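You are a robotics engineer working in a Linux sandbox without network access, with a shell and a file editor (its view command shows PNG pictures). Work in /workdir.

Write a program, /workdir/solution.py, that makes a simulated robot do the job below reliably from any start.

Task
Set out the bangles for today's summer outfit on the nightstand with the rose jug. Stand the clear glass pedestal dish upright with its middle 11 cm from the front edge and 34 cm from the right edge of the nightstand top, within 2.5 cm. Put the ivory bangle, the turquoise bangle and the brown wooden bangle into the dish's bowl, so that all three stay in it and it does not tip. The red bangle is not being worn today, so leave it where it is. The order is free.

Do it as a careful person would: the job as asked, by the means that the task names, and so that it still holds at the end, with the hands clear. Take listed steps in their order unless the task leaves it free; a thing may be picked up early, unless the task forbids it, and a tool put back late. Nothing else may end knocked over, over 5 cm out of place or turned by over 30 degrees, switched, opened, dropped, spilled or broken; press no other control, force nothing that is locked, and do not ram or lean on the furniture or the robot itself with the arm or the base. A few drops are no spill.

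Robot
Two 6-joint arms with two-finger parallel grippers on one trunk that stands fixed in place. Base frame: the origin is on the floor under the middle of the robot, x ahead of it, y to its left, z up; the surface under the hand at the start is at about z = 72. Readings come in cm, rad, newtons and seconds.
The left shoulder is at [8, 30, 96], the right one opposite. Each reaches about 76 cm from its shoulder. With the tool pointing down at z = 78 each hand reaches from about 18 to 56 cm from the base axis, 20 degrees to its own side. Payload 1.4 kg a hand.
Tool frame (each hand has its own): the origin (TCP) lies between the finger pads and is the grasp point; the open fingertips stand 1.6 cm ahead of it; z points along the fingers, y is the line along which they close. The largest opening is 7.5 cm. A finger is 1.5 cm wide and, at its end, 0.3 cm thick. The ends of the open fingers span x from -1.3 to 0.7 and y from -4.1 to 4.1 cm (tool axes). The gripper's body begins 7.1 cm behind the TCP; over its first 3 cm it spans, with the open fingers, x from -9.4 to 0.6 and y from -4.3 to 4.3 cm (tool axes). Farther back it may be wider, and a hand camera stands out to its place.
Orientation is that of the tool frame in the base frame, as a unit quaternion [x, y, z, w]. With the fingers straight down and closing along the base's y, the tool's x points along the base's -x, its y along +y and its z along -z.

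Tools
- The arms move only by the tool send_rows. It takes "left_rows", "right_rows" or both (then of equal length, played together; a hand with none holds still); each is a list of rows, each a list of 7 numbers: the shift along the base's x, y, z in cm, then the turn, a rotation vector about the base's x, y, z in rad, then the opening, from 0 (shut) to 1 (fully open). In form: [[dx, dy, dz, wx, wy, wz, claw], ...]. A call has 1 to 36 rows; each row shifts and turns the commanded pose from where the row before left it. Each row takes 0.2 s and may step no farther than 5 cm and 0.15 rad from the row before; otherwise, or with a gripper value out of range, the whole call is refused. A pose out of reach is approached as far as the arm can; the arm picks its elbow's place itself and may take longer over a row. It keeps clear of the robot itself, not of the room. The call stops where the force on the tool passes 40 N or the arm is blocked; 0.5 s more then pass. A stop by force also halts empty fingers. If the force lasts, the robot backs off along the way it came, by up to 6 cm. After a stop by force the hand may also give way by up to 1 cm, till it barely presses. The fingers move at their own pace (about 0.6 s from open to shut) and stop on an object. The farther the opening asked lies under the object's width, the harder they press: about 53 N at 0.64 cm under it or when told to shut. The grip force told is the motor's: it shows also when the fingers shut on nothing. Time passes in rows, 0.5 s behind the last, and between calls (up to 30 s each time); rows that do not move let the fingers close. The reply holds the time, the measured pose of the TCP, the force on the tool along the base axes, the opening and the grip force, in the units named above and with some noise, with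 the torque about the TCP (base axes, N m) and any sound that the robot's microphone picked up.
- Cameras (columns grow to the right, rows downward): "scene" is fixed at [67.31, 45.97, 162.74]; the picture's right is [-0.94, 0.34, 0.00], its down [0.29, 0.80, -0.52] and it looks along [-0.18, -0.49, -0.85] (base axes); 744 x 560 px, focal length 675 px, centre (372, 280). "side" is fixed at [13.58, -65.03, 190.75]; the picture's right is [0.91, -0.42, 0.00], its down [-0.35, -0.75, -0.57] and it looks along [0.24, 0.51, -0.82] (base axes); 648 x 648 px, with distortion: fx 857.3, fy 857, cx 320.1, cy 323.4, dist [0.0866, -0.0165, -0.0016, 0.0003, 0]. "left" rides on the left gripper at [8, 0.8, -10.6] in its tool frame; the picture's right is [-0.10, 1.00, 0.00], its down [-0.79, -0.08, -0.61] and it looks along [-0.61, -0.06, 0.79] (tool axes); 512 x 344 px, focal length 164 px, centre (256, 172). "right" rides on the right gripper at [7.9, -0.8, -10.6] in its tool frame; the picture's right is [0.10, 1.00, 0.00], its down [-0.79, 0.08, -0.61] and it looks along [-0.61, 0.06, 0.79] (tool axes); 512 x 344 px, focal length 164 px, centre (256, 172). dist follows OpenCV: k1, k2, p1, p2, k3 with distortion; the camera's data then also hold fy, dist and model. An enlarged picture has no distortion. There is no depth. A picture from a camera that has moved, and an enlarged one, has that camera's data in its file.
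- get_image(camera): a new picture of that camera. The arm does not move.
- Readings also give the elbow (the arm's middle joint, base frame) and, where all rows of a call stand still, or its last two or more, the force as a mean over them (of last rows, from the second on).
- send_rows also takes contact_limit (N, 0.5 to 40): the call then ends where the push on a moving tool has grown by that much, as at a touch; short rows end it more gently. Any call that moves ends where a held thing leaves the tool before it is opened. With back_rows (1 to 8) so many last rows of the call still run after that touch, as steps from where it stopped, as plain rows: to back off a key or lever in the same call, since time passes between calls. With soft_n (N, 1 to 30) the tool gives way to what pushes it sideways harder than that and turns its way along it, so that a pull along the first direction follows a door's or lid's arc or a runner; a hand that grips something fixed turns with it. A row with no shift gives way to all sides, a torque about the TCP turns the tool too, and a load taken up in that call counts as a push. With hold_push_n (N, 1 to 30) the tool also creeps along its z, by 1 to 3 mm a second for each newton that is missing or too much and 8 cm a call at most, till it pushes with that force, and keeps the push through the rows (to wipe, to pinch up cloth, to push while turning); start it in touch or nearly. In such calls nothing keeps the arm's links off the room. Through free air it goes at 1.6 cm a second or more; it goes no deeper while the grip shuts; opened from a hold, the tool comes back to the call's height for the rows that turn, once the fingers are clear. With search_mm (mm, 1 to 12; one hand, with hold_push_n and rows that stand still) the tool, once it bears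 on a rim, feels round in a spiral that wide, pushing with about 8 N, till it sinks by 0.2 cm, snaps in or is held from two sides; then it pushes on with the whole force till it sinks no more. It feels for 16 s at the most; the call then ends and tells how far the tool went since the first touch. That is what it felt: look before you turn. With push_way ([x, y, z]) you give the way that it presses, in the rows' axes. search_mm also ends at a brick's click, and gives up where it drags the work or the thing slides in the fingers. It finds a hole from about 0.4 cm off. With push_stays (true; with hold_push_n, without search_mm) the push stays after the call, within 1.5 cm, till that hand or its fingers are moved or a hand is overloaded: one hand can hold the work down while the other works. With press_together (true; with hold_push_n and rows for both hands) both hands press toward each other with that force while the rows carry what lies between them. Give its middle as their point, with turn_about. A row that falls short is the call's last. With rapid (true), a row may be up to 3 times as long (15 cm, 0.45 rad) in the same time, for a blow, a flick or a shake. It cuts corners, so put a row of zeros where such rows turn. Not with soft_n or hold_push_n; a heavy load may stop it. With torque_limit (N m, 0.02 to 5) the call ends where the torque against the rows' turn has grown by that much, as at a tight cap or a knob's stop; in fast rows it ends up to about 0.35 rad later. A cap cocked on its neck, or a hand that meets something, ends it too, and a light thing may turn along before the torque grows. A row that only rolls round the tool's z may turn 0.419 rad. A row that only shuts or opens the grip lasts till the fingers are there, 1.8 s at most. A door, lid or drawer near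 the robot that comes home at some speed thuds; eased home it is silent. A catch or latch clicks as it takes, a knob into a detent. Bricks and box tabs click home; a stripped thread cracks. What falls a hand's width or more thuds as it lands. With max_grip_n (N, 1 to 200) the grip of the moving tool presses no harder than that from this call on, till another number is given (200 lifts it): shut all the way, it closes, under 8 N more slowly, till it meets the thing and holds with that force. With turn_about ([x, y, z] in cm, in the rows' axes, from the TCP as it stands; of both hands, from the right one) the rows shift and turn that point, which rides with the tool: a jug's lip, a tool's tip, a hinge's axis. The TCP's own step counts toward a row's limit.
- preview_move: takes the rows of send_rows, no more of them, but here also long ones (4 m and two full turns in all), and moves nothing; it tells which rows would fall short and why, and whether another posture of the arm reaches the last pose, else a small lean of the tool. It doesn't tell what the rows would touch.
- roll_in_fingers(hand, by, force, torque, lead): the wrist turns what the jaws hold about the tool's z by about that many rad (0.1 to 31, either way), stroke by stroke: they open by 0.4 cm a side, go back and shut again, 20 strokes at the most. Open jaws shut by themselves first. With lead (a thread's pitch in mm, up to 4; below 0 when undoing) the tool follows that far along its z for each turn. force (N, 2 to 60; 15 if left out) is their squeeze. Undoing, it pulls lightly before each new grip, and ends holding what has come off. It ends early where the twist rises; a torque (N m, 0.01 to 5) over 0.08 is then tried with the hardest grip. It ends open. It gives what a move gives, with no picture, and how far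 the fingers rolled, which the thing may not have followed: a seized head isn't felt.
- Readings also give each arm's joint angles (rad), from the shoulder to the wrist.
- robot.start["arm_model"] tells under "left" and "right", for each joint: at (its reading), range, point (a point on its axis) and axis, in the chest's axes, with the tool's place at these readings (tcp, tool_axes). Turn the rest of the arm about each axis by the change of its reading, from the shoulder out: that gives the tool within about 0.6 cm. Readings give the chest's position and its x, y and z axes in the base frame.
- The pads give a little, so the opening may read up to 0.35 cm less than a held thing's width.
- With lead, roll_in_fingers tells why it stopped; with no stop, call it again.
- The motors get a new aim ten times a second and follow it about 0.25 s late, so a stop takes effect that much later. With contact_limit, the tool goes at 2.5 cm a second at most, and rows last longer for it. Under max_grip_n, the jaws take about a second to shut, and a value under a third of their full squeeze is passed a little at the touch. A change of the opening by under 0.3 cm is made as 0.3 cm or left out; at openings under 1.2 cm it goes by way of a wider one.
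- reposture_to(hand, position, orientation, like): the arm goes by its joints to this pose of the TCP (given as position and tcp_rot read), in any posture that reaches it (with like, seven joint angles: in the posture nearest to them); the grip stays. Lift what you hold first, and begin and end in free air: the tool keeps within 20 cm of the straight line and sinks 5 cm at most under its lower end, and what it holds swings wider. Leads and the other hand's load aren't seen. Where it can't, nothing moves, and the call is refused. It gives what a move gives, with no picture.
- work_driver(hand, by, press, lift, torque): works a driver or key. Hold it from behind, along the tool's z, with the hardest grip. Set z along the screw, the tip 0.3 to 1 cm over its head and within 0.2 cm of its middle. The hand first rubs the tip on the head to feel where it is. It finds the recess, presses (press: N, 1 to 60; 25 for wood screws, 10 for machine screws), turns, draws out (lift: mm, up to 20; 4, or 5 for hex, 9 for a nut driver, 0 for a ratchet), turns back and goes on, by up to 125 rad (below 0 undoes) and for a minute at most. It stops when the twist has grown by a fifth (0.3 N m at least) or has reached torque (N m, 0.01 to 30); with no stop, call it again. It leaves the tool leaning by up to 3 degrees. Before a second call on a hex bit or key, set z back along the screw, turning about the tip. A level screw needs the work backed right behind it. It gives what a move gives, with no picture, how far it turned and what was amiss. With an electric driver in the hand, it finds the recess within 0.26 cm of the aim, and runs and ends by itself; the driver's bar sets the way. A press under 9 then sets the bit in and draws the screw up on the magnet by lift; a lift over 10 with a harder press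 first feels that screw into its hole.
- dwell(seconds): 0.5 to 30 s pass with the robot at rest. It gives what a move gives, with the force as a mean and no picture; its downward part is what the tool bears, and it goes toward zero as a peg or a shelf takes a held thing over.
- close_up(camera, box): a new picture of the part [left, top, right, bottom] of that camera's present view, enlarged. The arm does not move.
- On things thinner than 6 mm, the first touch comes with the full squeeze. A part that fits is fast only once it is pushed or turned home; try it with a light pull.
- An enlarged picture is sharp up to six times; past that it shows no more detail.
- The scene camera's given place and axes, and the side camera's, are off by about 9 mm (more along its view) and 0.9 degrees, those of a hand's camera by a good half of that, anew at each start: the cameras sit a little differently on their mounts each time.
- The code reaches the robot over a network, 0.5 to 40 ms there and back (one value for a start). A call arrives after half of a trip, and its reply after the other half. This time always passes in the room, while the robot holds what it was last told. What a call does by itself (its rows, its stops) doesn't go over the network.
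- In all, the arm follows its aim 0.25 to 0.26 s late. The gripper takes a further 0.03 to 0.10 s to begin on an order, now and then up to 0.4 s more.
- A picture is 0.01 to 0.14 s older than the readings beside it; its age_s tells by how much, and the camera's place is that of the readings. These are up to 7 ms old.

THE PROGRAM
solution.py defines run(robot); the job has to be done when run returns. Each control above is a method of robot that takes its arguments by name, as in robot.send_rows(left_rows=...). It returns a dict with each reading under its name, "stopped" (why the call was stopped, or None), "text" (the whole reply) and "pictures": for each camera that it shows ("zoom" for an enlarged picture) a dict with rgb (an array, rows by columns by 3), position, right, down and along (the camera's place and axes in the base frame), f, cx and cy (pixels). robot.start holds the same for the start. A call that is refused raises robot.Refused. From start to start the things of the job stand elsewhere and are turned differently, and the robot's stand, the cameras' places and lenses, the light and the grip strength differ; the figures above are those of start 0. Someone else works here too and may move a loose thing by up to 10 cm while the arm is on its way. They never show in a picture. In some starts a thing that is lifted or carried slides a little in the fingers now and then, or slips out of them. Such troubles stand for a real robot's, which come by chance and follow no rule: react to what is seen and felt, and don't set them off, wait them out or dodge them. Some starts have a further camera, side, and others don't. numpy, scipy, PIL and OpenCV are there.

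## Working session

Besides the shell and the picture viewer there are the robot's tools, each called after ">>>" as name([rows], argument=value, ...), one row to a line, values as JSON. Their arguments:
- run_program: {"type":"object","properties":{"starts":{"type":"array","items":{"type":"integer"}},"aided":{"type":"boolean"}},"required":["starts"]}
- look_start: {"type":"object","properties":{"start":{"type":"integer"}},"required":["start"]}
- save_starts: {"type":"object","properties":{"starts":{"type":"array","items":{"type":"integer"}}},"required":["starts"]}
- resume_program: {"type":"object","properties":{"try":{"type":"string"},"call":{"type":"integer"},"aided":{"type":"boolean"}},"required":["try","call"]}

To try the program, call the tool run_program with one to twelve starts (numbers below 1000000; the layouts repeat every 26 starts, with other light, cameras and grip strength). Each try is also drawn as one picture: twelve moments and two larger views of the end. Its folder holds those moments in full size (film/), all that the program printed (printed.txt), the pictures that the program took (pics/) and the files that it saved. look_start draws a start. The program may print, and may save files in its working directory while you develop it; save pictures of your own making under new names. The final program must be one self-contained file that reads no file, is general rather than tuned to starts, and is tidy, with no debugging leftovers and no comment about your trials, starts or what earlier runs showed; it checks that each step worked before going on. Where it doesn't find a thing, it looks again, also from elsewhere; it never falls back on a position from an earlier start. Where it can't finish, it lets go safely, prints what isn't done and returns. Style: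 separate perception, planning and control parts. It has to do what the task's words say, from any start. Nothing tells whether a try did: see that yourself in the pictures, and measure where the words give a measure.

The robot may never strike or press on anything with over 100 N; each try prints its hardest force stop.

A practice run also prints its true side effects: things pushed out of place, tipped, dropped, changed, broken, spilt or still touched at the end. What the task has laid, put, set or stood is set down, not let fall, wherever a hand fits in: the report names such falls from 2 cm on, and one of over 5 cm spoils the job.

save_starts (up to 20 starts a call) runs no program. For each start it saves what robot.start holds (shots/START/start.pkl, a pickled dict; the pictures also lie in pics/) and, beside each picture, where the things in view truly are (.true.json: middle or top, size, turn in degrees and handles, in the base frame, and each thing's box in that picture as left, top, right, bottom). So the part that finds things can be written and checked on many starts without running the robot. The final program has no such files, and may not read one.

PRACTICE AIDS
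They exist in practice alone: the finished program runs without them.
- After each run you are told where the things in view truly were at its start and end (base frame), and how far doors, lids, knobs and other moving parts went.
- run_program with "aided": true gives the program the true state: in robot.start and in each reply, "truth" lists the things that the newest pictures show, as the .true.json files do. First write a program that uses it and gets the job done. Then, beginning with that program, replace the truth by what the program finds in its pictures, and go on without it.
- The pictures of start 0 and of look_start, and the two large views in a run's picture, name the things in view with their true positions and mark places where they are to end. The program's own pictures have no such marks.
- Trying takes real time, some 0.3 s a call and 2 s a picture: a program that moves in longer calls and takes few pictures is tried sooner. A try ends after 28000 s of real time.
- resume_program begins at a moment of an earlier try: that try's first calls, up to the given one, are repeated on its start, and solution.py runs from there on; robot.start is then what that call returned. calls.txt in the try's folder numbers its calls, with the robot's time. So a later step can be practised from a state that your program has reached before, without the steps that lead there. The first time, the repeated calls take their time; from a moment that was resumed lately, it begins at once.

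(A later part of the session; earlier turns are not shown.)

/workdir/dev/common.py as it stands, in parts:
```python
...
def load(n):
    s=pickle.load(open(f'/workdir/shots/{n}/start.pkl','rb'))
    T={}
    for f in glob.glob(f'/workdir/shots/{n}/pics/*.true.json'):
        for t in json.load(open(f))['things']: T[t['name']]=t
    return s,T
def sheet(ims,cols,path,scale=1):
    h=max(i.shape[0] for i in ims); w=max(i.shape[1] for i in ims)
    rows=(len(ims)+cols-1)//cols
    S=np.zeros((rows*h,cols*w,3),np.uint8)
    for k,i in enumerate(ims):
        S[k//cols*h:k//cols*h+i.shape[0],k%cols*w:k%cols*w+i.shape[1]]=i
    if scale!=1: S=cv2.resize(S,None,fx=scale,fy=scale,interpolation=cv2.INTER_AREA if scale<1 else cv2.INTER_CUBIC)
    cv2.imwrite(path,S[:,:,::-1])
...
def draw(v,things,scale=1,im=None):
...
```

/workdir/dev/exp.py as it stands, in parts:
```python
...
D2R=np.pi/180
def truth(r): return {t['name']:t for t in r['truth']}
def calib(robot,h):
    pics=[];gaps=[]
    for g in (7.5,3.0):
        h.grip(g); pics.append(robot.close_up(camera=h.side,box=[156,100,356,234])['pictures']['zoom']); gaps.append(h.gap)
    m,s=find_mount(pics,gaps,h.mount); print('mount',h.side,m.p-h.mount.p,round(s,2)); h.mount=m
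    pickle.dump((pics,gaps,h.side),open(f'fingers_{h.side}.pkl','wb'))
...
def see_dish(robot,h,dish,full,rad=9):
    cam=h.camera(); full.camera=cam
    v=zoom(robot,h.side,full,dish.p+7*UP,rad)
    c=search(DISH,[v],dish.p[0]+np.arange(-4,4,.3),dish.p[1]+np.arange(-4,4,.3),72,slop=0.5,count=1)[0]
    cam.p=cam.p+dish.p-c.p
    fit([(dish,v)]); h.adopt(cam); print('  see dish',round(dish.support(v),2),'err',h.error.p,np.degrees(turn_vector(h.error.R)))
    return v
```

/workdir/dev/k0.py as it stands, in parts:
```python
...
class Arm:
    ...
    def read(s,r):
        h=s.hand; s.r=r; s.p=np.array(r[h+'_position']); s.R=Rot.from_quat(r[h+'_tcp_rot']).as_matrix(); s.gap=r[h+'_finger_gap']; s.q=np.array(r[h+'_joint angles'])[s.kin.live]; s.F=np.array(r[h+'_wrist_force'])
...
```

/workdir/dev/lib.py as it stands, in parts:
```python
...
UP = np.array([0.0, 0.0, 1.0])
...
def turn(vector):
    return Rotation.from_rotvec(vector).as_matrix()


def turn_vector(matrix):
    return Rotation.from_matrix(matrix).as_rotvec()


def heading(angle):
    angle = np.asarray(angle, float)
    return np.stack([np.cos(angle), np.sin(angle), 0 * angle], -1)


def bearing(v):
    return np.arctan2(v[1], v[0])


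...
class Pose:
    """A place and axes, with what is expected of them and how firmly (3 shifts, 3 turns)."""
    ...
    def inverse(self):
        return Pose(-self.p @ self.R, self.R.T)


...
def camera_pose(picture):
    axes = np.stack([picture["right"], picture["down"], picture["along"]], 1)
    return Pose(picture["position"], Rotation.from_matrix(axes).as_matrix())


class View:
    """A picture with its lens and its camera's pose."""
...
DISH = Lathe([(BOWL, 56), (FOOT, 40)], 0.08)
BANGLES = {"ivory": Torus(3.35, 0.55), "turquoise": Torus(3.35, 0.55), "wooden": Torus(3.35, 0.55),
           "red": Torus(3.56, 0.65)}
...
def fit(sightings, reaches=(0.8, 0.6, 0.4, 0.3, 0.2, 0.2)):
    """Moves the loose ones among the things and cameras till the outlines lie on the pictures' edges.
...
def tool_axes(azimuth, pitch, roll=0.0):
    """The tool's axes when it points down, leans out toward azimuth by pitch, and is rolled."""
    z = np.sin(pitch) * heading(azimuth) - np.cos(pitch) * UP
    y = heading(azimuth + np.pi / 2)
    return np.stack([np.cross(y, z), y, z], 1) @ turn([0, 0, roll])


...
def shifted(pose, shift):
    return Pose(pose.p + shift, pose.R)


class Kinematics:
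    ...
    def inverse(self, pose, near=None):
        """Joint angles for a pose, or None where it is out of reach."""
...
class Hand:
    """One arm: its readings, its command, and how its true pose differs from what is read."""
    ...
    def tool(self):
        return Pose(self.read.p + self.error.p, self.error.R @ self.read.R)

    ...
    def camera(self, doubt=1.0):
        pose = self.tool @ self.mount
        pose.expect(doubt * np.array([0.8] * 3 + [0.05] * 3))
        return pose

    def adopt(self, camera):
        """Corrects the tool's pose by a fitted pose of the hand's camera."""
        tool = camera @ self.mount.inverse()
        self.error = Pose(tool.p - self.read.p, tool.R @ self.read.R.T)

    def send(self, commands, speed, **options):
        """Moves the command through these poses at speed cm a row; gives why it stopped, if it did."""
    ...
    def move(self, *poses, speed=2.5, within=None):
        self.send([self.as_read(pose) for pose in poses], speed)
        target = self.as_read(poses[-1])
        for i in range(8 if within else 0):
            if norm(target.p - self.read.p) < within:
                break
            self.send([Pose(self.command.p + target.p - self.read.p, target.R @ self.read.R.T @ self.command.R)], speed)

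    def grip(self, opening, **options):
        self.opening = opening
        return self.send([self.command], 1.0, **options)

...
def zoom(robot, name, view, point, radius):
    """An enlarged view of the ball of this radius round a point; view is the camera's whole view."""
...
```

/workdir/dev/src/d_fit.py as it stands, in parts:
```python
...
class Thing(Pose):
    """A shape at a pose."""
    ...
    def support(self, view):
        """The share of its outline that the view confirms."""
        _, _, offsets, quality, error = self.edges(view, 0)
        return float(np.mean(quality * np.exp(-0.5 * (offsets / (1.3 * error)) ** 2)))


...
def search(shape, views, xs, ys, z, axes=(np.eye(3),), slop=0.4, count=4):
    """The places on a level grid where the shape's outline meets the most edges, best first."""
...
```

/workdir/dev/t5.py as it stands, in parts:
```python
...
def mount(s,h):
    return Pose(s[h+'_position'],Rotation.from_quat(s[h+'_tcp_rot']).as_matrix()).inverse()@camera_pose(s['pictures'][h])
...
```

```bash
cd /workdir; for f in dev/src/d_fit.py dev/src/f_kin.py dev/src/h_hand.py; do echo "#### $f"; cat $f; done
```

```text
#### dev/src/d_fit.py
# ------------------------------------------------------------------------- perception: fitting

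class Thing(Pose):
    """A shape at a pose."""

    def __init__(self, shape, p, R=None, spread=None):
        super().__init__(p, R, spread)
        self.shape = shape

    def outline(self, view):
        points, normals = self.shape.outline(self.to_own(view.camera.p))
        return self.to_world(points), normals @ self.R.T

    def edges(self, view, reach):
        """Its outline in a view, the measured offsets from it, their quality and their error."""
        points, normals = self.outline(view)
        error = np.hypot(self.shape.slack, 0.5 * view.cm_per_pixel(points.mean(0)))
        reach = max(reach, 3 * error)
        return (points, normals) + measure_edges(view, self.shape, points, normals, reach) + (error,)

    def support(self, view):
        """The share of its outline that the view confirms."""
        _, _, offsets, quality, error = self.edges(view, 0)
        return float(np.mean(quality * np.exp(-0.5 * (offsets / (1.3 * error)) ** 2)))


def fit(sightings, reaches=(0.8, 0.6, 0.4, 0.3, 0.2, 0.2)):
    """Moves the loose ones among the things and cameras till the outlines lie on the pictures' edges.

    sightings is a list of (thing, view); reaches tells how far each round looks for edges.
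    """
    loose = list(dict.fromkeys(pose for thing, view in sightings for pose in (thing, view.camera)
                               if pose.spread is not None))
    if not loose:
        return
    firmness = np.concatenate([pose.spread for pose in loose]) ** -2.0
    for reach in reaches:
        rows, data = [], []
        for thing, view in sightings:
            points, normals, offsets, quality, error = thing.edges(view, reach)
            block = np.zeros((len(points), len(loose), 6))
            for pose, sign in ((thing, 1), (view.camera, -1)):
                if pose in loose:
                    block[:, loose.index(pose)] = sign * np.hstack([normals, np.cross(points - pose.p, normals)])
            rows.append(block.reshape(len(points), -1))
            data.append(np.stack([offsets, quality, np.full(len(points), error)]))
        rows, (offsets, quality, error) = np.concatenate(rows), np.concatenate(data, 1)
        pull = firmness * np.concatenate([pose.deviation() for pose in loose])
        step = np.zeros(len(firmness))
        for width in (0.8, 0.5, 0.3, 0.2):
            scale = np.maximum(width * reach, 2 * error)
            weight = 0.5 * quality / error ** 2 / (1 + ((offsets - rows @ step) / scale) ** 2) ** 2
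            step = np.linalg.solve((rows.T * weight) @ rows + np.diag(firmness), (rows.T * weight) @ offsets - pull)
        for pose, part in zip(loose, step.reshape(-1, 6)):
            pose.nudge(part)


def edge_maps(view, channel, blur):
    """For each of 16 ways: how much better the edges near each pixel point that way than any other."""
    slopes = view.slopes(channel)
    strength = norm(slopes)
    size = 2 * int(np.clip(round(blur), 1, 14)) + 1
    disc = cv2.getStructuringElement(cv2.MORPH_ELLIPSE, (size, size))
    maps = np.stack([cv2.dilate(cv2.blur(edge_quality(-slopes @ way[:2], strength).astype(np.float32), (3, 3)), disc)
                     for way in circle(16)])
    return maps - maps.mean(0)


def meet_edges(maps, view, outlines, normals):
    """The mean of the edge maps over each of many shifted copies of one outline."""
    way = np.round(bearing(view.across(normals).T) * 8 / np.pi).astype(int) % 16
    pixels = view.project(outlines)
    u, v = np.moveaxis(np.clip(np.round(pixels), 0, view.size - 1).astype(int), -1, 0)
    return (maps[way, v, u] * view.shows(pixels)).mean(-1)


def search(shape, views, xs, ys, z, axes=(np.eye(3),), slop=0.4, count=4):
    """The places on a level grid where the shape's outline meets the most edges, best first."""
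    grid = np.stack(np.meshgrid(xs, ys, [z], indexing="ij"), -1)[:, :, 0]
    scores = np.zeros((len(axes),) + grid.shape[:2])
    for view in views:
        maps = edge_maps(view, shape.channel, slop / view.cm_per_pixel(grid.mean((0, 1))))
        for k, i, j in np.ndindex(len(axes), -(-len(xs) // 12), -(-len(ys) // 12)):
            block = np.s_[12 * i:12 * i + 12, 12 * j:12 * j + 12]
            middle = grid[block].mean((0, 1))
            points, normals = Thing(shape, middle, axes[k]).outline(view)
            scores[k][block] += meet_edges(maps, view, grid[block][:, :, None] + (points - middle), normals)
    found = []
    for _ in range(count):
        k, i, j = np.unravel_index(scores.argmax(), scores.shape)
        found.append(Thing(shape, grid[i, j], axes[k]))
        scores[:, norm(grid - grid[i, j]) < 1.5] = -np.inf
    return found


def find_mount(pictures, gaps, nominal):
    """Where a hand's camera truly sits in the tool's frame, from pictures of the fingers."""
    mount = Pose(nominal.p, nominal.R, [0.6] * 3 + [0.005] * 3)
    sightings = [(Thing(Fingers(gap), np.zeros(3)), View(picture, mount)) for picture, gap in zip(pictures, gaps)]
    steps = np.arange(-1.5, 1.51, 0.1)
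    shifts = np.stack(np.meshgrid(steps, steps, 1.6 * steps), -1).reshape(-1, 3) @ mount.R.T
    scores = np.zeros(len(shifts))
    for fingers, view in sightings:
        maps = edge_maps(view, "pale", 0.08 / view.cm_per_pixel(np.zeros(3)))
        points, normals = fingers.outline(view)
        scores += meet_edges(np.maximum(maps, np.roll(maps, 8, 0)), view, points - shifts[:, None], normals)
    mount.p = mount.p + shifts[scores.argmax()]
    fit(sightings, (0.3, 0.2, 0.15, 0.15))
    return Pose(mount.p, mount.R), min(fingers.support(view) for fingers, view in sightings)


#### dev/src/f_kin.py
# ------------------------------------------------------------------------------------ planning

def tool_axes(azimuth, pitch, roll=0.0):
    """The tool's axes when it points down, leans out toward azimuth by pitch, and is rolled."""
    z = np.sin(pitch) * heading(azimuth) - np.cos(pitch) * UP
    y = heading(azimuth + np.pi / 2)
    return np.stack([np.cross(y, z), y, z], 1) @ turn([0, 0, roll])


def between(a, b, share):
    return Pose(a.p + share * (b.p - a.p), turn(share * turn_vector(b.R @ a.R.T)) @ a.R)


def shifted(pose, shift):
    return Pose(pose.p + shift, pose.R)


class Kinematics:
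    """An arm's joints, from the model that the robot tells."""

    def __init__(self, start, side):
        model = start["arm_model"][side]
        chest = Pose(start["chest position"], np.array(start["chest axes"]).T)
        self.live = [i for i, (low, high) in enumerate(model["range"]) if high > low]
        self.rest = np.array(model["at"])[self.live]
        self.range = np.array(model["range"])[self.live]
        self.points = chest.to_world(np.array(model["point"])[self.live])
        self.axes = unit(np.array(model["axis"])[self.live] @ chest.R.T)
        self.tool = chest @ Pose(model["tcp"], Rotation.from_matrix(np.array(model["tool_axes"]).T).as_matrix())
        self.base = self.points[0]

    def forward(self, angles):
        """The tool's pose, and each joint's point and axis."""
        link, points, axes = Pose(np.zeros(3)), [], []
        for point, axis, rotation in zip(self.points, self.axes, turn(self.axes * (angles - self.rest)[:, None])):
            points.append(link.to_world(point))
            axes.append(link.R @ axis)
            link = link @ Pose(point - rotation @ point, rotation)
        return link @ self.tool, np.array(points), np.array(axes)

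    def inverse(self, pose, near=None):
        """Joint angles for a pose, or None where it is out of reach."""
        angles = self.rest if near is None else near
        for _ in range(30):
            tool, points, axes = self.forward(angles)
            error = np.r_[pose.p - tool.p, 20 * turn_vector(pose.R @ tool.R.T)]
            if norm(error) < 0.01:
                return angles
            jacobian = np.vstack([np.cross(axes, tool.p - points).T, 20 * axes.T])
            step = np.linalg.solve(jacobian.T @ jacobian + np.eye(len(angles)), jacobian.T @ error)
            angles = np.clip(angles + step * min(1, 0.4 / np.abs(step).max()), *self.range.T)
        return None


#### dev/src/h_hand.py
# ------------------------------------------------------------------------------------- control

FULL_GAP = 7.5


class Hand:
    """One arm: its readings, its command, and how its true pose differs from what is read."""

    def __init__(self, robot, side):
        self.robot, self.side = robot, side
        self.kinematics = Kinematics(robot.start, side)
        self.take_readings(robot.start)
        self.command = self.read
        self.opening = FULL_GAP
        self.mount = self.read.inverse() @ camera_pose(robot.start["pictures"][side])
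        self.error = Pose(np.zeros(3))

    def take_readings(self, reply):
        self.read = Pose(reply[self.side + "_position"], Rotation.from_quat(reply[self.side + "_tcp_rot"]).as_matrix())
        self.angles = np.array(reply[self.side + "_joint angles"])[self.kinematics.live]
        self.gap = reply[self.side + "_finger_gap"]
        self.reply = reply

    @property
    def tool(self):
        return Pose(self.read.p + self.error.p, self.error.R @ self.read.R)

    def as_read(self, pose):
        return Pose(pose.p - self.error.p, self.error.R.T @ pose.R)

    def camera(self, doubt=1.0):
        pose = self.tool @ self.mount
        pose.expect(doubt * np.array([0.8] * 3 + [0.05] * 3))
        return pose

    def adopt(self, camera):
        """Corrects the tool's pose by a fitted pose of the hand's camera."""
        tool = camera @ self.mount.inverse()
        self.error = Pose(tool.p - self.read.p, tool.R @ self.read.R.T)

    def send(self, commands, speed, **options):
        """Moves the command through these poses at speed cm a row; gives why it stopped, if it did."""
        rows, last = [], self.command
        for pose in commands:
            shift, spin = pose.p - last.p, turn_vector(pose.R @ last.R.T)
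            count = int(max(norm(shift) / speed, norm(spin) / min(0.07 * speed, 0.14))) + 1
            rows += [[float(x) for x in (*shift / count, *spin / count, self.opening / FULL_GAP)]] * count
            last = pose
        for first in range(0, len(rows), 36):
            self.take_readings(self.robot.send_rows(**{self.side + "_rows": rows[first:first + 36]}, **options))
            if self.reply["stopped"]:
                print("STOP", self.reply["stopped"])
                self.command = self.read
                return self.reply["stopped"]
        self.command = last
        qc = self.kinematics.inverse(last, self.angles); qr = self.kinematics.inverse(self.read, self.angles)
        if qc is not None and qr is not None: LOG.append((self.side, qc, qr, self.gap))
        return None

    def move(self, *poses, speed=2.5, within=None):
        self.send([self.as_read(pose) for pose in poses], speed)
        target = self.as_read(poses[-1])
        for i in range(8 if within else 0):
            if norm(target.p - self.read.p) < within:
                break
            self.send([Pose(self.command.p + target.p - self.read.p, target.R @ self.read.R.T @ self.command.R)], speed)

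    def grip(self, opening, **options):
        self.opening = opening
        return self.send([self.command], 1.0, **options)

    def picture(self):
        return self.robot.get_image(camera=self.side)["pictures"][self.side]


LOG = []


def zoom(robot, name, view, point, radius):
    """An enlarged view of the ball of this radius round a point; view is the camera's whole view."""
    pixels = view.project(point + radius * circle(12) @ view.camera.R.T)
    low = np.clip(pixels.min(0), 0, view.size - 40)
    high = np.clip(pixels.max(0), low + 40, view.size)
    box = [int(x) for x in (*low, *high)]
    return View(robot.close_up(camera=name, box=box)["pictures"]["zoom"], view.camera)
```

```bash
cd /workdir; for f in dev/exp.py dev/v0.py dev/common.py; do echo "#### $f"; cat $f; done
```

```text
#### dev/exp.py
from lib import *
import lib, pickle
np.set_printoptions(precision=2,suppress=True,linewidth=170)
D2R=np.pi/180
def truth(r): return {t['name']:t for t in r['truth']}
def calib(robot,h):
    pics=[];gaps=[]
    for g in (7.5,3.0):
        h.grip(g); pics.append(robot.close_up(camera=h.side,box=[156,100,356,234])['pictures']['zoom']); gaps.append(h.gap)
    m,s=find_mount(pics,gaps,h.mount); print('mount',h.side,m.p-h.mount.p,round(s,2)); h.mount=m
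    pickle.dump((pics,gaps,h.side),open(f'fingers_{h.side}.pkl','wb'))
def dish_grasp(D,base,phi,psi,depth=1.9,slope=58*D2R):
    a=bearing(D-base); out=heading(a+np.pi+phi)
    down=-np.cos(slope)*out-np.sin(slope)*UP; inn=-np.sin(slope)*out+np.cos(slope)*UP
    t=np.cross(down,inn); t*=np.sign(t@heading(a)+1e-6*t@heading(a+np.pi/2)*-1)
    z=np.cos(psi)*down+np.sin(psi)*t; y=inn
    tip=D+out*5.25+12.7*UP+depth*down
    R=np.stack([np.cross(y,z),y,z],1)
    return Pose(tip-R@[0.1,0,1.6],R)
def see_dish(robot,h,dish,full,rad=9):
    cam=h.camera(); full.camera=cam
    v=zoom(robot,h.side,full,dish.p+7*UP,rad)
    c=search(DISH,[v],dish.p[0]+np.arange(-4,4,.3),dish.p[1]+np.arange(-4,4,.3),72,slop=0.5,count=1)[0]
    cam.p=cam.p+dish.p-c.p
    fit([(dish,v)]); h.adopt(cam); print('  see dish',round(dish.support(v),2),'err',h.error.p,np.degrees(turn_vector(h.error.R)))
    return v
#### dev/v0.py
import numpy as np, cv2
from scipy.spatial.transform import Rotation as Rot
from scipy.optimize import least_squares
from scipy import ndimage
np.set_printoptions(precision=2,suppress=True,linewidth=160)
class View:
    def __init__(s,p):
        s.rgb=np.asarray(p['rgb']); s.img=s.rgb.astype(np.float32)
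        R=np.stack([p['right'],p['down'],p['along']],1).astype(float)
        u,_,v=np.linalg.svd(R); s.R=u@v; s.t=np.array(p['position'],float)
        s.R0=s.R.copy(); s.t0=s.t.copy()
        s.f=np.array([p['f'],p.get('fy',p['f'])],float); s.c=np.array([p['cx'],p['cy']],float)-0.5
        s.dist=np.array(p['dist'],float) if p.get('dist') is not None else None
    def project(s,X):
        d=(np.asarray(X,float)-s.t)@s.R
        z=np.maximum(d[...,2:],1e-3); n=d[...,:2]/z
        if s.dist is not None:
            k1,k2,p1,p2,k3=s.dist; n=np.clip(n,-1.5,1.5); x,y=n[...,0],n[...,1]; r=x*x+y*y; g=1+r*(k1+r*(k2+r*k3))
            n=np.stack([x*g+2*p1*x*y+p2*(r+2*x*x),y*g+p1*(r+2*y*y)+2*p2*x*y],-1)
        return n*s.f+s.c
    def rays(s,uv):
        n=(np.asarray(uv,float)-s.c)/s.f
        if s.dist is not None:
            n=cv2.undistortPoints(n.reshape(-1,1,2),np.eye(3),s.dist).reshape(n.shape)
        d=np.concatenate([n,np.ones(n.shape[:-1]+(1,))],-1)
        return d/np.linalg.norm(d,axis=-1,keepdims=True)
    def onplane(s,uv,z):
        d=s.rays(uv)@s.R.T
        return s.t+d*((z-s.t[2])/d[...,2:])
    def sample(s,uv,img=None):
        img=s.img if img is None else img
        uv=np.asarray(uv,np.float32); sh=uv.shape[:-1]; m=uv.reshape(-1,sh[-1],2)
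        o=cv2.remap(img,np.clip(m,-1e4,1e4),None,cv2.INTER_LINEAR,borderMode=cv2.BORDER_CONSTANT,borderValue=(0,0,0))
        return o.reshape(sh+img.shape[2:])
    def inside(s,uv,m=1):
        h,w=s.img.shape[:2]
        return (uv[...,0]>=m)&(uv[...,1]>=m)&(uv[...,0]<w-1-m)&(uv[...,1]<h-1-m)
def plane_map(v,z,x0=15,x1=85,y0=-60,y1=60,res=0.2):
    xs=np.arange(x0,x1,res); ys=np.arange(y0,y1,res)
    G=np.stack(list(np.meshgrid(xs,ys,indexing='ij'))+[np.full((len(xs),len(ys)),z)],-1)
    uv=v.project(G)
    return v.sample(uv),v.inside(uv),xs,ys
def ring_candidates(v,z,n=10):
    im,ok,xs,ys=plane_map(v,z)
    V=cv2.GaussianBlur(im.max(2),(0,0),0.8)
    bg=cv2.morphologyEx(V,cv2.MORPH_OPEN,cv2.getStructuringElement(cv2.MORPH_ELLIPSE,(13,13)))
    m=np.clip(((V-bg)/(V+10)-0.15)/0.2,0,1)*ok
    r=np.hypot(*np.mgrid[-28:29,-28:29])*0.2
    pos=np.exp(-0.5*((r-3.4)/0.3)**2); neg=((r<2.0)|((r>4.8)&(r<5.5))).astype(float)
    S=cv2.filter2D(m.astype(np.float32),-1,(pos/pos.sum()-neg/neg.sum()).astype(np.float32))
    out=[]
    for _ in range(n):
        i,j=np.unravel_index(S.argmax(),S.shape)
        if S[i,j]<0.2: break
        out.append((np.array([xs[i],ys[j],z]),S[i,j]))
        cv2.circle(S,(int(j),int(i)),20,0,-1)
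    return out
def trace_ring(v,c,z):
    th=np.linspace(0,2*np.pi,64,endpoint=False); e=np.stack([np.cos(th),np.sin(th),0*th],1)
    B=np.stack([np.ones_like(th),np.cos(th),np.sin(th),np.cos(2*th),np.sin(2*th)],1)
    rad=np.full(len(th),3.4); c=c.copy()
    for span in (2.0,1.5):
        s=np.arange(-span,span+1e-6,0.05)
        X=c+e[:,None]*(rad[:,None]+s)[...,None]
        uv=v.project(X); col=v.sample(uv); ok=v.inside(uv).all(1)
        V=np.sqrt(col.max(2)+5)
        g=ndimage.gaussian_filter1d(V,1.5,axis=1,order=1)
        W=np.arange(14,33)
        best=np.zeros(len(th)); I=np.zeros(len(th),int); J=I.copy()
        for w in W:
            sc=np.sqrt(np.maximum(g[:,:-w],0)*np.maximum(-g[:,w:],0)); i=sc.argmax(1); m=sc.max(1)
            u=m>best; best[u]=m[u]; I[u]=i[u]; J[u]=i[u]+w
        def sub(g,I):
            I=np.clip(I,1,g.shape[1]-2); k=np.arange(len(I)); a,b,d=g[k,I-1],g[k,I],g[k,I+1]
            return I+np.clip(0.5*(a-d)/np.minimum(a-2*b+d,-1e-6),-.5,.5)
        a=sub(g,I)*.05-span+rad; b=sub(-g,J)*.05-span+rad; mid=(a+b)/2
        ok&=best>0.35*np.percentile(best,70)
        if ok.sum()<20: return None
        w=ok.astype(float)
        for sg in (0.5,0.3,0.15,0.1,0.08):
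            p=np.linalg.solve((B.T*w)@B+np.diag([0,0,0,.3,.3]),(B.T*w)@mid); r=mid-B@p; w=ok/(1+(r/sg)**2)**2
        good=ok&(abs(r)<0.15)
        P=c+e*mid[:,None]
        rad=p[0]+B[:,3:]@p[3:]; c[:2]+=p[1:3]
    if good.sum()<20: return None
    uv=v.project(P[good])
    return dict(c=c,uv=uv,cov=good.mean(),R=p[0],ecc=np.hypot(*p[3:]),w=np.median((b-a)[good]),col=np.median(v.sample(uv[None])[0],0),con=np.median(best[good]),
       bg=np.median(np.concatenate([col[good,0],col[good,-1]]),0))
def classify(r):
    R,G,B=r['col']+1
    if G>1.25*R: return 'turquoise'
    if min(R,G,B)>0.68*max(R,G,B): return 'ivory'
    if (G-B)/(R-min(G,B)+1e-6)>0.18: return 'wooden'
    return 'red'
#### dev/common.py
import pickle, json, numpy as np, cv2, glob, os
def load(n):
    s=pickle.load(open(f'/workdir/shots/{n}/start.pkl','rb'))
    T={}
    for f in glob.glob(f'/workdir/shots/{n}/pics/*.true.json'):
        for t in json.load(open(f))['things']: T[t['name']]=t
    return s,T
def sheet(ims,cols,path,scale=1):
    h=max(i.shape[0] for i in ims); w=max(i.shape[1] for i in ims)
    rows=(len(ims)+cols-1)//cols
    S=np.zeros((rows*h,cols*w,3),np.uint8)
    for k,i in enumerate(ims):
        S[k//cols*h:k//cols*h+i.shape[0],k%cols*w:k%cols*w+i.shape[1]]=i
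    if scale!=1: S=cv2.resize(S,None,fx=scale,fy=scale,interpolation=cv2.INTER_AREA if scale<1 else cv2.INTER_CUBIC)
    cv2.imwrite(path,S[:,:,::-1])
np.set_printoptions(precision=2,suppress=True,linewidth=170)
def draw(v,things,scale=1,im=None):
    im=np.ascontiguousarray(v.rgb.astype(np.uint8)) if im is None else im
    if scale!=1: im=cv2.resize(im,None,fx=scale,fy=scale,interpolation=cv2.INTER_CUBIC)
    for t in things:
        P,N,o,q,e=t.edges(v,0)
        for u,ok in zip((v.project(P)+.5)*scale-.5,(q>0.4)&(abs(o)<1.5*e)):
            if abs(u).max()<5000: cv2.circle(im,tuple(np.round(u*16).astype(int)),20,(0,255,0) if ok else (255,0,255),-1,cv2.LINE_AA,4)
    return im
```

View /workdir/runs/006_start7/film.png

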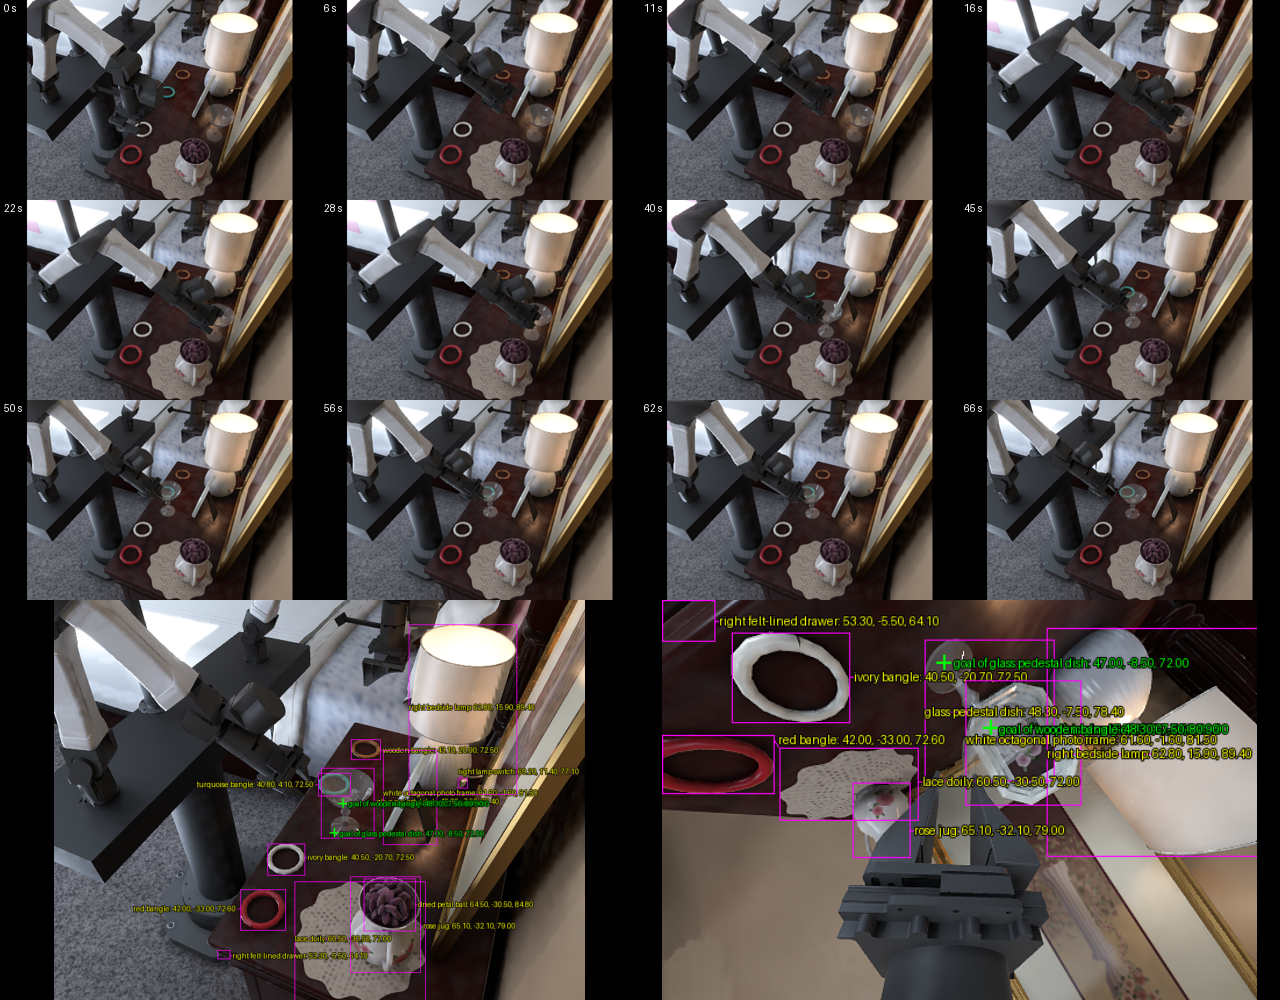

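```bash
cd /workdir; cat runs/006_start7/printed.txt; ls runs/006_start7/pics runs/006_start7/film; cat runs/006_start7/calls.txt | head -80
```

```text
mount right [-0.23  0.14 -0.47] 0.79
pitch 45.99825075646108 [0.15 0.92 1.25 0.18 1.44 0.71] [[-0.68  0.27  0.68]
 [ 0.55  0.8   0.23]
 [-0.49  0.53 -0.69]]
  see dish 0.7 err [-0.27 -0.33  0.03] [ 3.26  0.91 -1.2 ]
12 ([68.0, -11.5, 78.4], 0, [72.0, 84.9]) tool [ 57.21 -19.06  92.59] lag [ 0.24 -0.06  0.24] 3.51 [-0.7, 0.6, -0.8] 0.0
  see dish 0.72 err [-0.07 -0.54  0.14] [ 3.18  1.83 -1.82]
5 ([68.0, -11.5, 78.4], 0, [72.0, 84.9]) tool [ 62.45 -17.33  87.81] lag [ 0.35  0.12 -0.32] 3.51 [-6.4, -1.7, -0.6] 0.1
  see dish 0.7 err [-0.15 -0.71  0.07] [ 3.08  1.5  -2.08]
0 ([68.0, -11.5, 78.4], 0, [72.0, 84.9]) tool [ 65.6  -16.16  84.25] lag [ 0.23  0.36 -0.37] 3.51 [-5.5, -1.2, 1.0] 0.1
at ([68.0, -11.5, 78.4], 0, [72.0, 84.9]) tool [ 65.61 -15.9   84.  ] lag [0.18 0.19 0.5 ] 3.51 [0.0, -1.0, -0.6] 0.0
shut ([67.6, -11.3, 78.5], 2, [71.9, 85.2]) tool [ 65.69 -15.88  84.16] lag [0.1  0.17 0.34] 0.47 [0.4, -0.1, 0.5] 29.9
lift ([67.5, -11.5, 80.2], 2, [73.6, 86.8]) tool [ 65.67 -15.97  86.03] lag [1.07 0.37 2.96] 0.47 [10.0, 1.0, -3.1] 30.0
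[ 64.  -15.   73.8] ([63.4, -14.6, 80.4], 2, [73.7, 87.1]) tool [ 61.78 -19.55  86.08] lag [1.25 0.34 2.83] 0.47 [5.7, 1.0, -4.0] 30.2
[ 58.  -16.   73.8] ([57.4, -15.5, 80.6], 2, [73.9, 87.3]) tool [ 55.75 -20.49  86.17] lag [1.12 0.24 2.25] 0.47 [-0.4, 0.5, -4.5] 30.7
[ 51.5  -13.25  73.8 ] ([50.7, -12.9, 80.2], 2, [73.6, 86.9]) tool [ 49.01 -17.71  85.87] lag [1.28 0.62 2.35] 0.47 [0.5, 0.3, -3.4] 30.9
[47.  -8.5 73.8] ([46.3, -8.3, 80.1], 1, [73.5, 86.8]) tool [ 44.58 -13.02  85.93] lag [1.28 0.8  2.22] 0.47 [-1.2, -0.7, -5.0] 29.6
down ([46.5, -8.2, 80.4], 2, [73.7, 87.0]) tool [ 44.77 -12.9   86.11] lag [1.09 0.68 1.69] 0.47 [-0.2, -1.3, -2.3] 30.1
down ([46.8, -8.1, 80.6], 3, [73.8, 87.3]) tool [ 44.97 -12.83  86.29] lag [0.89 0.61 1.16] 0.47 [-1.7, -0.2, 0.4] 30.8
down ([47.1, -8.0, 80.6], 3, [73.8, 87.4]) tool [ 45.15 -12.78  86.2 ] lag [0.71 0.56 0.9 ] 0.47 [0.2, -0.8, 0.7] 30.6
down ([47.1, -8.0, 80.2], 3, [73.4, 87.0]) tool [ 45.12 -12.74  85.86] lag [0.74 0.52 0.89] 0.47 [-0.8, -0.7, 0.4] 29.6
down ([47.1, -8.0, 80.0], 3, [73.2, 86.8]) tool [ 45.22 -12.7   85.62] lag [0.64 0.48 0.78] 0.47 [0.5, -0.8, 0.8] 30.4
down ([47.1, -8.0, 79.7], 3, [72.9, 86.5]) tool [ 45.17 -12.71  85.31] lag [0.69 0.49 0.74] 0.47 [-0.4, -0.4, 0.4] 30.7
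down ([47.1, -8.0, 79.3], 3, [72.5, 86.1]) tool [ 45.16 -12.75  84.94] lag [0.7  0.53 0.76] 0.47 [-0.3, -0.7, 0.0] 30.5
down ([47.2, -8.0, 79.0], 3, [72.2, 85.8]) tool [ 45.24 -12.7   84.64] lag [0.62 0.48 0.71] 0.47 [1.5, 0.5, 1.1] 30.7
down ([47.2, -8.0, 78.7], 3, [71.9, 85.6]) tool [ 45.25 -12.67  84.34] lag [0.61 0.45 0.66] 0.47 [-0.3, -0.2, 1.2] 30.2
down ([47.3, -7.9, 78.6], 4, [71.8, 85.5]) tool [ 45.32 -12.63  84.22] lag [0.54 0.41 0.43] 0.47 [-0.3, 0.5, 1.9] 30.0
down ([47.5, -7.8, 78.6], 4, [71.7, 85.6]) tool [ 45.46 -12.56  84.18] lag [0.4  0.34 0.12] 0.47 [-2.4, -1.2, 4.1] 30.8
down ([47.8, -7.7, 78.7], 5, [71.7, 85.7]) tool [ 45.67 -12.45  84.14] lag [ 0.19  0.23 -0.19] 0.47 [-1.2, -0.2, 6.2] 30.4
open ([48.3, -7.5, 78.4], 0, [72.0, 84.9]) tool [ 45.69 -12.5   84.18] lag [ 0.17  0.28 -0.23] 2.47 [1.1, -0.2, 0.1] 0.1
open ([48.3, -7.5, 78.4], 0, [72.0, 84.9]) tool [ 45.69 -12.5   84.18] lag [ 0.17  0.28 -0.23] 2.47 [-0.4, 1.0, -0.5] 0.1
back ([48.3, -7.5, 78.4], 0, [72.0, 84.9]) tool [ 41.45 -14.1   87.6 ] lag [-0.22 -0.    0.12] 2.47 [2.8, 0.8, -4.1] 0.0
runs/006_start7/film:
00_0s.png
01_6s.png
02_11s.png
03_16s.png
04_22s.png
05_28s.png
06_40s.png
07_45s.png
08_50s.png
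09_56s.png
10_62s.png
11_66s.png

runs/006_start7/pics:
000_left.json
000_left.png
000_right.json
000_right.png
000_scene.json
000_scene.png
000_side.json
000_side.png
002_zoom.json
002_zoom.png
004_zoom.json
004_zoom.png
016_zoom.json
016_zoom.png
019_zoom.json
019_zoom.png
023_zoom.json
023_zoom.png
034_zoom.json
034_zoom.png
035_zoom.json
035_zoom.png
042_zoom.json
042_zoom.png
043_zoom.json
043_zoom.png
044_zoom.json
044_zoom.png
063_zoom.json
063_zoom.png
064_right.json
064_right.png
1 0.8 s send_rows
2 0.8 s close_up
3 1.8 s send_rows
4 1.8 s close_up
5 3.4 s send_rows
6 5.8 s send_rows
7 6.5 s send_rows
8 7.2 s send_rows
9 8.0 s send_rows
10 8.8 s send_rows
11 9.5 s send_rows
12 10.2 s send_rows
13 11.0 s send_rows
14 11.0 s close_up
15 13.3 s send_rows
16 14.1 s send_rows
17 14.1 s close_up
18 15.7 s send_rows
19 16.5 s send_rows
20 16.5 s close_up
21 17.4 s send_rows
22 18.1 s send_rows
23 18.9 s send_rows
24 19.6 s send_rows
25 20.4 s send_rows
26 21.1 s send_rows
27 21.9 s send_rows
28 22.6 s send_rows
29 23.4 s send_rows
30 23.4 s close_up
31 23.4 s close_up
32 25.9 s send_rows
33 26.7 s send_rows
34 28.0 s send_rows
35 29.4 s send_rows
36 30.5 s send_rows
37 30.5 s close_up
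38 30.6 s close_up
39 30.6 s close_up
40 33.0 s send_rows
41 34.1 s send_rows
42 35.1 s send_rows
43 36.0 s send_rows
44 38.8 s send_rows
45 39.9 s send_rows
46 40.7 s send_rows
47 41.4 s send_rows
48 44.1 s send_rows
49 45.3 s send_rows
50 46.0 s send_rows
51 48.6 s send_rows
52 49.7 s send_rows
53 50.5 s send_rows
54 50.5 s close_up
55 50.5 s get_image
56 51.5 s send_rows
57 52.5 s send_rows
58 53.4 s send_rows
59 54.3 s send_rows
60 55.3 s send_rows
61 56.2 s send_rows
62 57.2 s send_rows
63 58.1 s send_rows
64 59.1 s send_rows
65 60.0 s send_rows
66 61.0 s send_rows
67 61.9 s send_rows
68 63.3 s send_rows
69 64.0 s send_rows
70 66.0 s send_rows
```

```bash
cd /workdir; cat >> dev/exp.py <<'EOF'
def ring_grasp(C,az,pitch,side):
    R=tool_axes(az,pitch)
    tube=C+side*3.35*R[:,1]
    p=tube-0.3*heading(az); p[2]=72+ (0.85*np.sin(pitch)+1.6*np.cos(pitch))
    return Pose(p,R)
def see_ring(robot,h,ring,full):
    cam=h.camera(); full.camera=cam
    v=zoom(robot,h.side,full,ring.p,8)
    c=search(ring.shape,[v],ring.p[0]+np.arange(-4,4,.2),ring.p[1]+np.arange(-4,4,.2),72.53,slop=0.3,count=1)[0]
    cam.p=cam.p+ring.p-c.p
    fit([(ring,v)]); h.adopt(cam); print('  see ring',round(ring.support(v),2),'err',h.error.p,np.degrees(turn_vector(h.error.R)))
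    return v
EOF
cat > solution.py <<'EOF'
import sys; sys.path.insert(0,'/workdir/dev')
from exp import *
from common import draw, sheet
def run(robot):
    st=pickle.load(open('/workdir/shots/7/start.pkl','rb'))
    r=robot.get_image(camera='scene'); T=truth(r); T.update(truth(robot.get_image(camera='side')))
    st.update({k:v for k,v in r.items() if k not in('pictures',)})
    for s in ('left','right'): st['pictures'][s]=robot.get_image(camera=s)['pictures'][s]
    robot.start=st
    D=np.array(T['glass pedestal dish']['centre']); D[2]=72; dish=Thing(DISH,D)
    hands={s:Hand(robot,s) for s in ('left','right')}
    ims=[]
    R_=hands['right']; R_.opening=2.5; R_.move(shifted(R_.tool,[-3,-3,8]),Pose([36,-30,92],tool_axes(0,0.3)))
    for h in hands.values(): calib(robot,h)
    for k,(name,s,side) in enumerate((('ivory','right',-1),('turquoise','left',1),('wooden','left',1))):
        H=hands[s]; full=View(st['pictures'][s],H.camera())
        key=[n for n in T if name in n][0]; C=np.array(T[key]['centre']); C[2]=72.53; ring=Thing(BANGLES[name],C)
        def show(tag):
            t=truth(H.reply); d=t.get(key); e=t.get('glass pedestal dish')
            print(tag,d and (d['centre'],d.get('tilt')),e and (e['centre'],e['tilt']),'tool',H.tool.p,'lag',H.command.p-H.read.p,H.gap,H.reply[s+'_wrist_force'])
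        pitch=30*D2R
        G=ring_grasp(C,bearing(C-H.kinematics.base),pitch,side)
        print(name,C,H.kinematics.inverse(G))
        H.grip(3.2)
        for up in (8,2.5):
            H.move(shifted(G,up*UP),within=0.15); ims.append(draw(see_ring(robot,H,ring,full),[ring])); show(up)
        H.move(shifted(G,1.0*UP),within=0.1,speed=1); show(1)
        for i in range(9):
            H.send([shifted(H.command,-0.25*UP)],0.3); show('down')
            if H.tool.p[2]<G.p[2]-0.3: break
        ims.append(draw(see_ring(robot,H,ring,full),[ring])); print('   G',G.p,H.tool.p)
        H.grip(0,max_grip_n=30); H.grip(0); show('shut')
        held=H.tool.inverse()@ring
        H.move(shifted(G,3*UP),speed=1); show('lift')
        def see_held():
            full.camera=Pose(H.mount.p,H.mount.R); t=Thing(ring.shape,held.p,held.R,[.5]*3+[.15]*3)
            v=zoom(robot,s,full,t.p,7); fit([(t,v)]); ims.append(draw(v,[t])); print('  held',round(t.support(v),2),t.p-held.p,np.degrees(turn_vector(t.R@held.R.T)))
            return Pose(t.p,t.R)
        held=see_held()
        H.move(shifted(G,15.5*UP),speed=2); show('up')
        az=bearing(D-H.kinematics.base); R=tool_axes(az,pitch)
        n=R@held.R[:,2]; R=turn(np.cross(n,UP))@R
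        def at(h,sh=0): return Pose(D+h*UP-R@held.p-side*sh*R[:,1],R)
        H.move(at(16),within=0.3); ims.append(draw(see_dish(robot,H,dish,full),[dish])); show('over')
        held=see_held()
        H.move(at(14.5+0.4*(k==2)),within=0.15,speed=1); ims.append(draw(see_dish(robot,H,dish,full),[dish])); show('hover')
        H.move(at((12.4,13.0,13.9)[k],(0.35,0.1,0)[k]),within=0.12,speed=0.5); see_dish(robot,H,dish,full); show('low'); print('   ring est',(H.tool@held).p-D)
        H.grip(1.7); H.grip(1.7); show('open')
        H.move(shifted(H.tool,4*UP),speed=0.7); ims.append(draw(see_dish(robot,H,dish,full),[dish])); show('away')
        if k!=1: H.move(Pose([36,30*(1 if s=='left' else -1),92],tool_axes(0,0.3)))
        else: H.move(Pose([36,20,92],tool_axes(0,0.3)))
    for c in ('scene','side'):
        p=st['pictures'][c]; v=zoom(robot,c,View(p,camera_pose(p)),D+10*UP,10); ims.append(v.rgb.astype(np.uint8)[:,:])
    sheet([cv2.resize(i,(384,int(384*i.shape[0]/i.shape[1])))[:300] for i in ims],4,'sheet.png')
    pickle.dump(lib.LOG,open('joint.pkl','wb'))
EOF
```

```text
(no output)
```

>>> resume_program(try="006_start7", call=70, aided=true)

```text
start 7: the program ran to its end; ended at 212 s after 164 calls; force stops 1, the hardest at 40 N; side effects: none; picture: runs/007_start7/film.png
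truly, at the start (base frame, cm): glass pedestal dish middle [68.0, -11.5, 78.4], turned -90.0 degrees; right nightstand top top [45.0, -5.5, 72.0], turned -90.0 degrees; ivory bangle middle [40.5, -20.7, 72.5], turned 131.0 degrees; glass compote top [68.0, -11.5, 80.9], turned -90.0 degrees; turquoise bangle middle [40.8, 4.1, 72.5], turned -176.0 degrees; wooden bangle middle [43.1, 20.0, 72.5], turned 57.0 degrees; red bangle middle [42.0, -33.0, 72.6], turned -90.0 degrees; dried petal ball middle [64.5, -30.5, 84.8], turned -90.0 degrees; lace doily middle [60.5, -30.5, 72.0], its own corners [[55.0, -20.2, 72.1], [50.2, -36.0, 72.1], [70.8, -36.0, 72.1], [70.9, -25.0, 72.1]], 100% lying open; rose jug middle [65.1, -32.1, 79.0], turned -70.0 degrees; right bedside lamp middle [62.8, 15.9, 89.4], turned -90.0 degrees; white octagonal photo frame middle [61.6, -1.6, 81.5], turned -93.0 degrees; right lamp switch middle [69.2, 11.4, 77.1], turned to 12.0 degrees (shut -12.0, open 12.0); right felt-lined drawer middle [53.3, -5.5, 64.1], slid to 0.0 (shut 0.0, open 27.0); right pull-out tray middle [57.8, -5.5, 58.3], slid to 0.0 (shut 0.0, open 26.0)
truly, at the end (base frame, cm): glass pedestal dish middle [48.3, -7.5, 78.4], turned -85.0 degrees; right nightstand top top [45.0, -5.5, 72.0], turned -90.0 degrees; ivory bangle middle [38.4, -24.3, 72.5], turned 110.0 degrees; glass compote top [48.3, -7.5, 80.9], turned -85.0 degrees; turquoise bangle middle [48.3, -7.5, 83.1], turned -174.0 degrees; wooden bangle middle [48.1, -7.1, 84.1], turned 39.0 degrees; red bangle middle [42.0, -33.0, 72.6], turned -90.0 degrees; dried petal ball middle [64.5, -30.5, 84.8], turned -90.0 degrees; white octagonal photo frame middle [61.6, -1.6, 81.5], turned -93.0 degrees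; rose jug middle [65.1, -32.1, 79.0], turned -70.0 degrees; lace doily middle [60.5, -30.5, 72.0], its own corners [[55.0, -20.2, 72.1], [50.2, -36.0, 72.1], [70.8, -36.0, 72.1], [70.9, -25.0, 72.1]], 100% lying open; right bedside lamp middle [62.8, 15.9, 89.4], turned -90.0 degrees; right felt-lined drawer middle [53.3, -5.5, 64.1], slid to 0.0 (shut 0.0, open 27.0); right pull-out tray middle [57.8, -5.5, 58.3], slid to 0.0 (shut 0.0, open 26.0); right lamp switch middle [69.2, 11.4, 77.1], turned to 12.0 degrees (shut -12.0, open 12.0)
truly, parts that move: right lamp switch turns from -12 (shut) to 12 (open) degrees: 12 at the start, 12 to 12 on the way, 12 at the end; right felt-lined drawer slides from 0 (shut) to 270 (open) mm: 0 at the start, 0 to 0 on the way, 0 at the end; right pull-out tray slides from 0 (shut) to 260 (open) mm: 0 at the start, 0 to 0 on the way, 0 at the end; upper right bedside drawer slides from 0 (shut) to 300 (open) mm: 0 at the start, 0 to 0 on the way, 0 at the end
0.15 -0.23] 3.19 [-2.9, 0.7, 1.7]
down ([43.1, 20.0, 72.5], 0) ([48.3, -7.5, 78.4], 0) tool [43.8  23.34 74.44] lag [ 0.11 -0.14 -0.33] 3.19 [-2.9, -0.1, 2.8]
down ([43.1, 20.0, 72.5], 0) ([48.3, -7.5, 78.4], 0) tool [43.81 23.33 74.18] lag [ 0.1  -0.13 -0.32] 3.19 [-3.2, -0.4, 2.2]
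down ([43.1, 20.0, 72.5], 0) ([48.3, -7.5, 78.4], 0) tool [43.86 23.31 73.95] lag [ 0.05 -0.11 -0.34] 3.19 [-1.9, 0.2, 2.5]
down ([43.1, 20.0, 72.5], 0) ([48.3, -7.5, 78.4], 0) tool [43.84 23.35 73.65] lag [ 0.07 -0.15 -0.29] 3.19 [-1.4, -0.1, 1.8]
down ([43.1, 20.0, 72.5], 0) ([48.3, -7.5, 78.4], 0) tool [43.86 23.35 73.61] lag [ 0.05 -0.15 -0.5 ] 3.19 [-2.4, 0.0, 3.2]
down ([43.1, 20.0, 72.5], 0) ([48.3, -7.5, 78.4], 0) tool [43.85 23.31 73.59] lag [ 0.06 -0.11 -0.73] 3.19 [-4.2, 0.5, 6.4]
down ([43.1, 20.0, 72.5], 0) ([48.3, -7.5, 78.4], 0) tool [43.86 23.33 73.57] lag [ 0.05 -0.13 -0.96] 3.19 [-6.1, 1.1, 8.7]
down ([43.1, 20.0, 72.5], 0) ([48.3, -7.5, 78.4], 0) tool [43.85 23.3  73.55] lag [ 0.06 -0.1  -1.19] 3.17 [-7.2, 1.7, 10.1]
  see ring 0.6 err [ 0.14  0.05 -0.01] [-0.35  0.12  0.39]
   G [43.68 23.31 73.81] [43.81 23.29 73.68]
shut ([43.9, 19.8, 72.5], 0) ([48.3, -7.5, 78.4], 0) tool [44.19 23.11 73.69] lag [-0.32  0.08 -1.2 ] 0.91 [-4.5, 1.7, 9.7]
lift ([43.0, 19.9, 75.1], 3) ([48.3, -7.5, 78.4], 0) tool [43.44 23.36 76.43] lag [ 0.24 -0.05  0.38] 0.91 [4.1, -1.8, -4.6]
  held 0.51 [-0.62 -0.    0.35] [-0.25  1.46  0.15]
up ([42.9, 19.9, 87.4], 3) ([48.3, -7.5, 78.4], 0) tool [43.48 23.39 88.74] lag [ 0.2  -0.08  0.57] 0.91 [1.1, -0.2, -3.2]
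  see dish 0.73 err [ 0.12  0.01 -0.26] [0.19 0.42 0.32]
over ([48.1, -7.5, 87.6], 1) ([48.3, -7.5, 78.4], 0) tool [49.98 -4.82 88.72] lag [-0.11 -0.41 -0.34] 0.91 [-10.1, 8.4, -2.2]
  held 0.27 [ 0.03 -0.15  0.42] [ 3.62  6.31 -2.32]
  see dish 0.71 err [ 0.1  -0.07 -0.38] [0.56 0.58 0.21]
hover ([48.2, -7.3, 87.2], 0) ([48.3, -7.5, 78.4], 0) tool [50.03 -4.64 88.28] lag [ 0.13 -0.27  1.15] 0.91 [-1.0, 2.2, -2.7]
  see dish 0.73 err [ 0.01 -0.2  -0.34] [ 0.47  0.53 -0.07]
low ([48.1, -7.2, 86.3], 0) ([48.3, -7.5, 78.4], 0) tool [50.   -4.51 87.38] lag [-0.12 -0.13 -0.06] 0.91 [2.0, -1.6, 0.6]
   ring est [-0.08 -0.05 13.89]
open ([48.1, -7.1, 84.1], 2) ([48.3, -7.5, 78.4], 0) tool [49.92 -4.45 87.08] lag [-0.04 -0.19  0.24] 1.71 [4.1, -2.2, 0.3]
  see dish 0.76 err [-0.03 -0.22 -0.39] [ 0.37  0.5  -0.15]
away ([48.1, -7.1, 84.1], 2) ([48.3, -7.5, 78.4], 0) tool [49.84 -4.3  90.12] lag [ 0.04 -0.17  0.91] 1.71 [-2.0, 0.4, -1.9]
```

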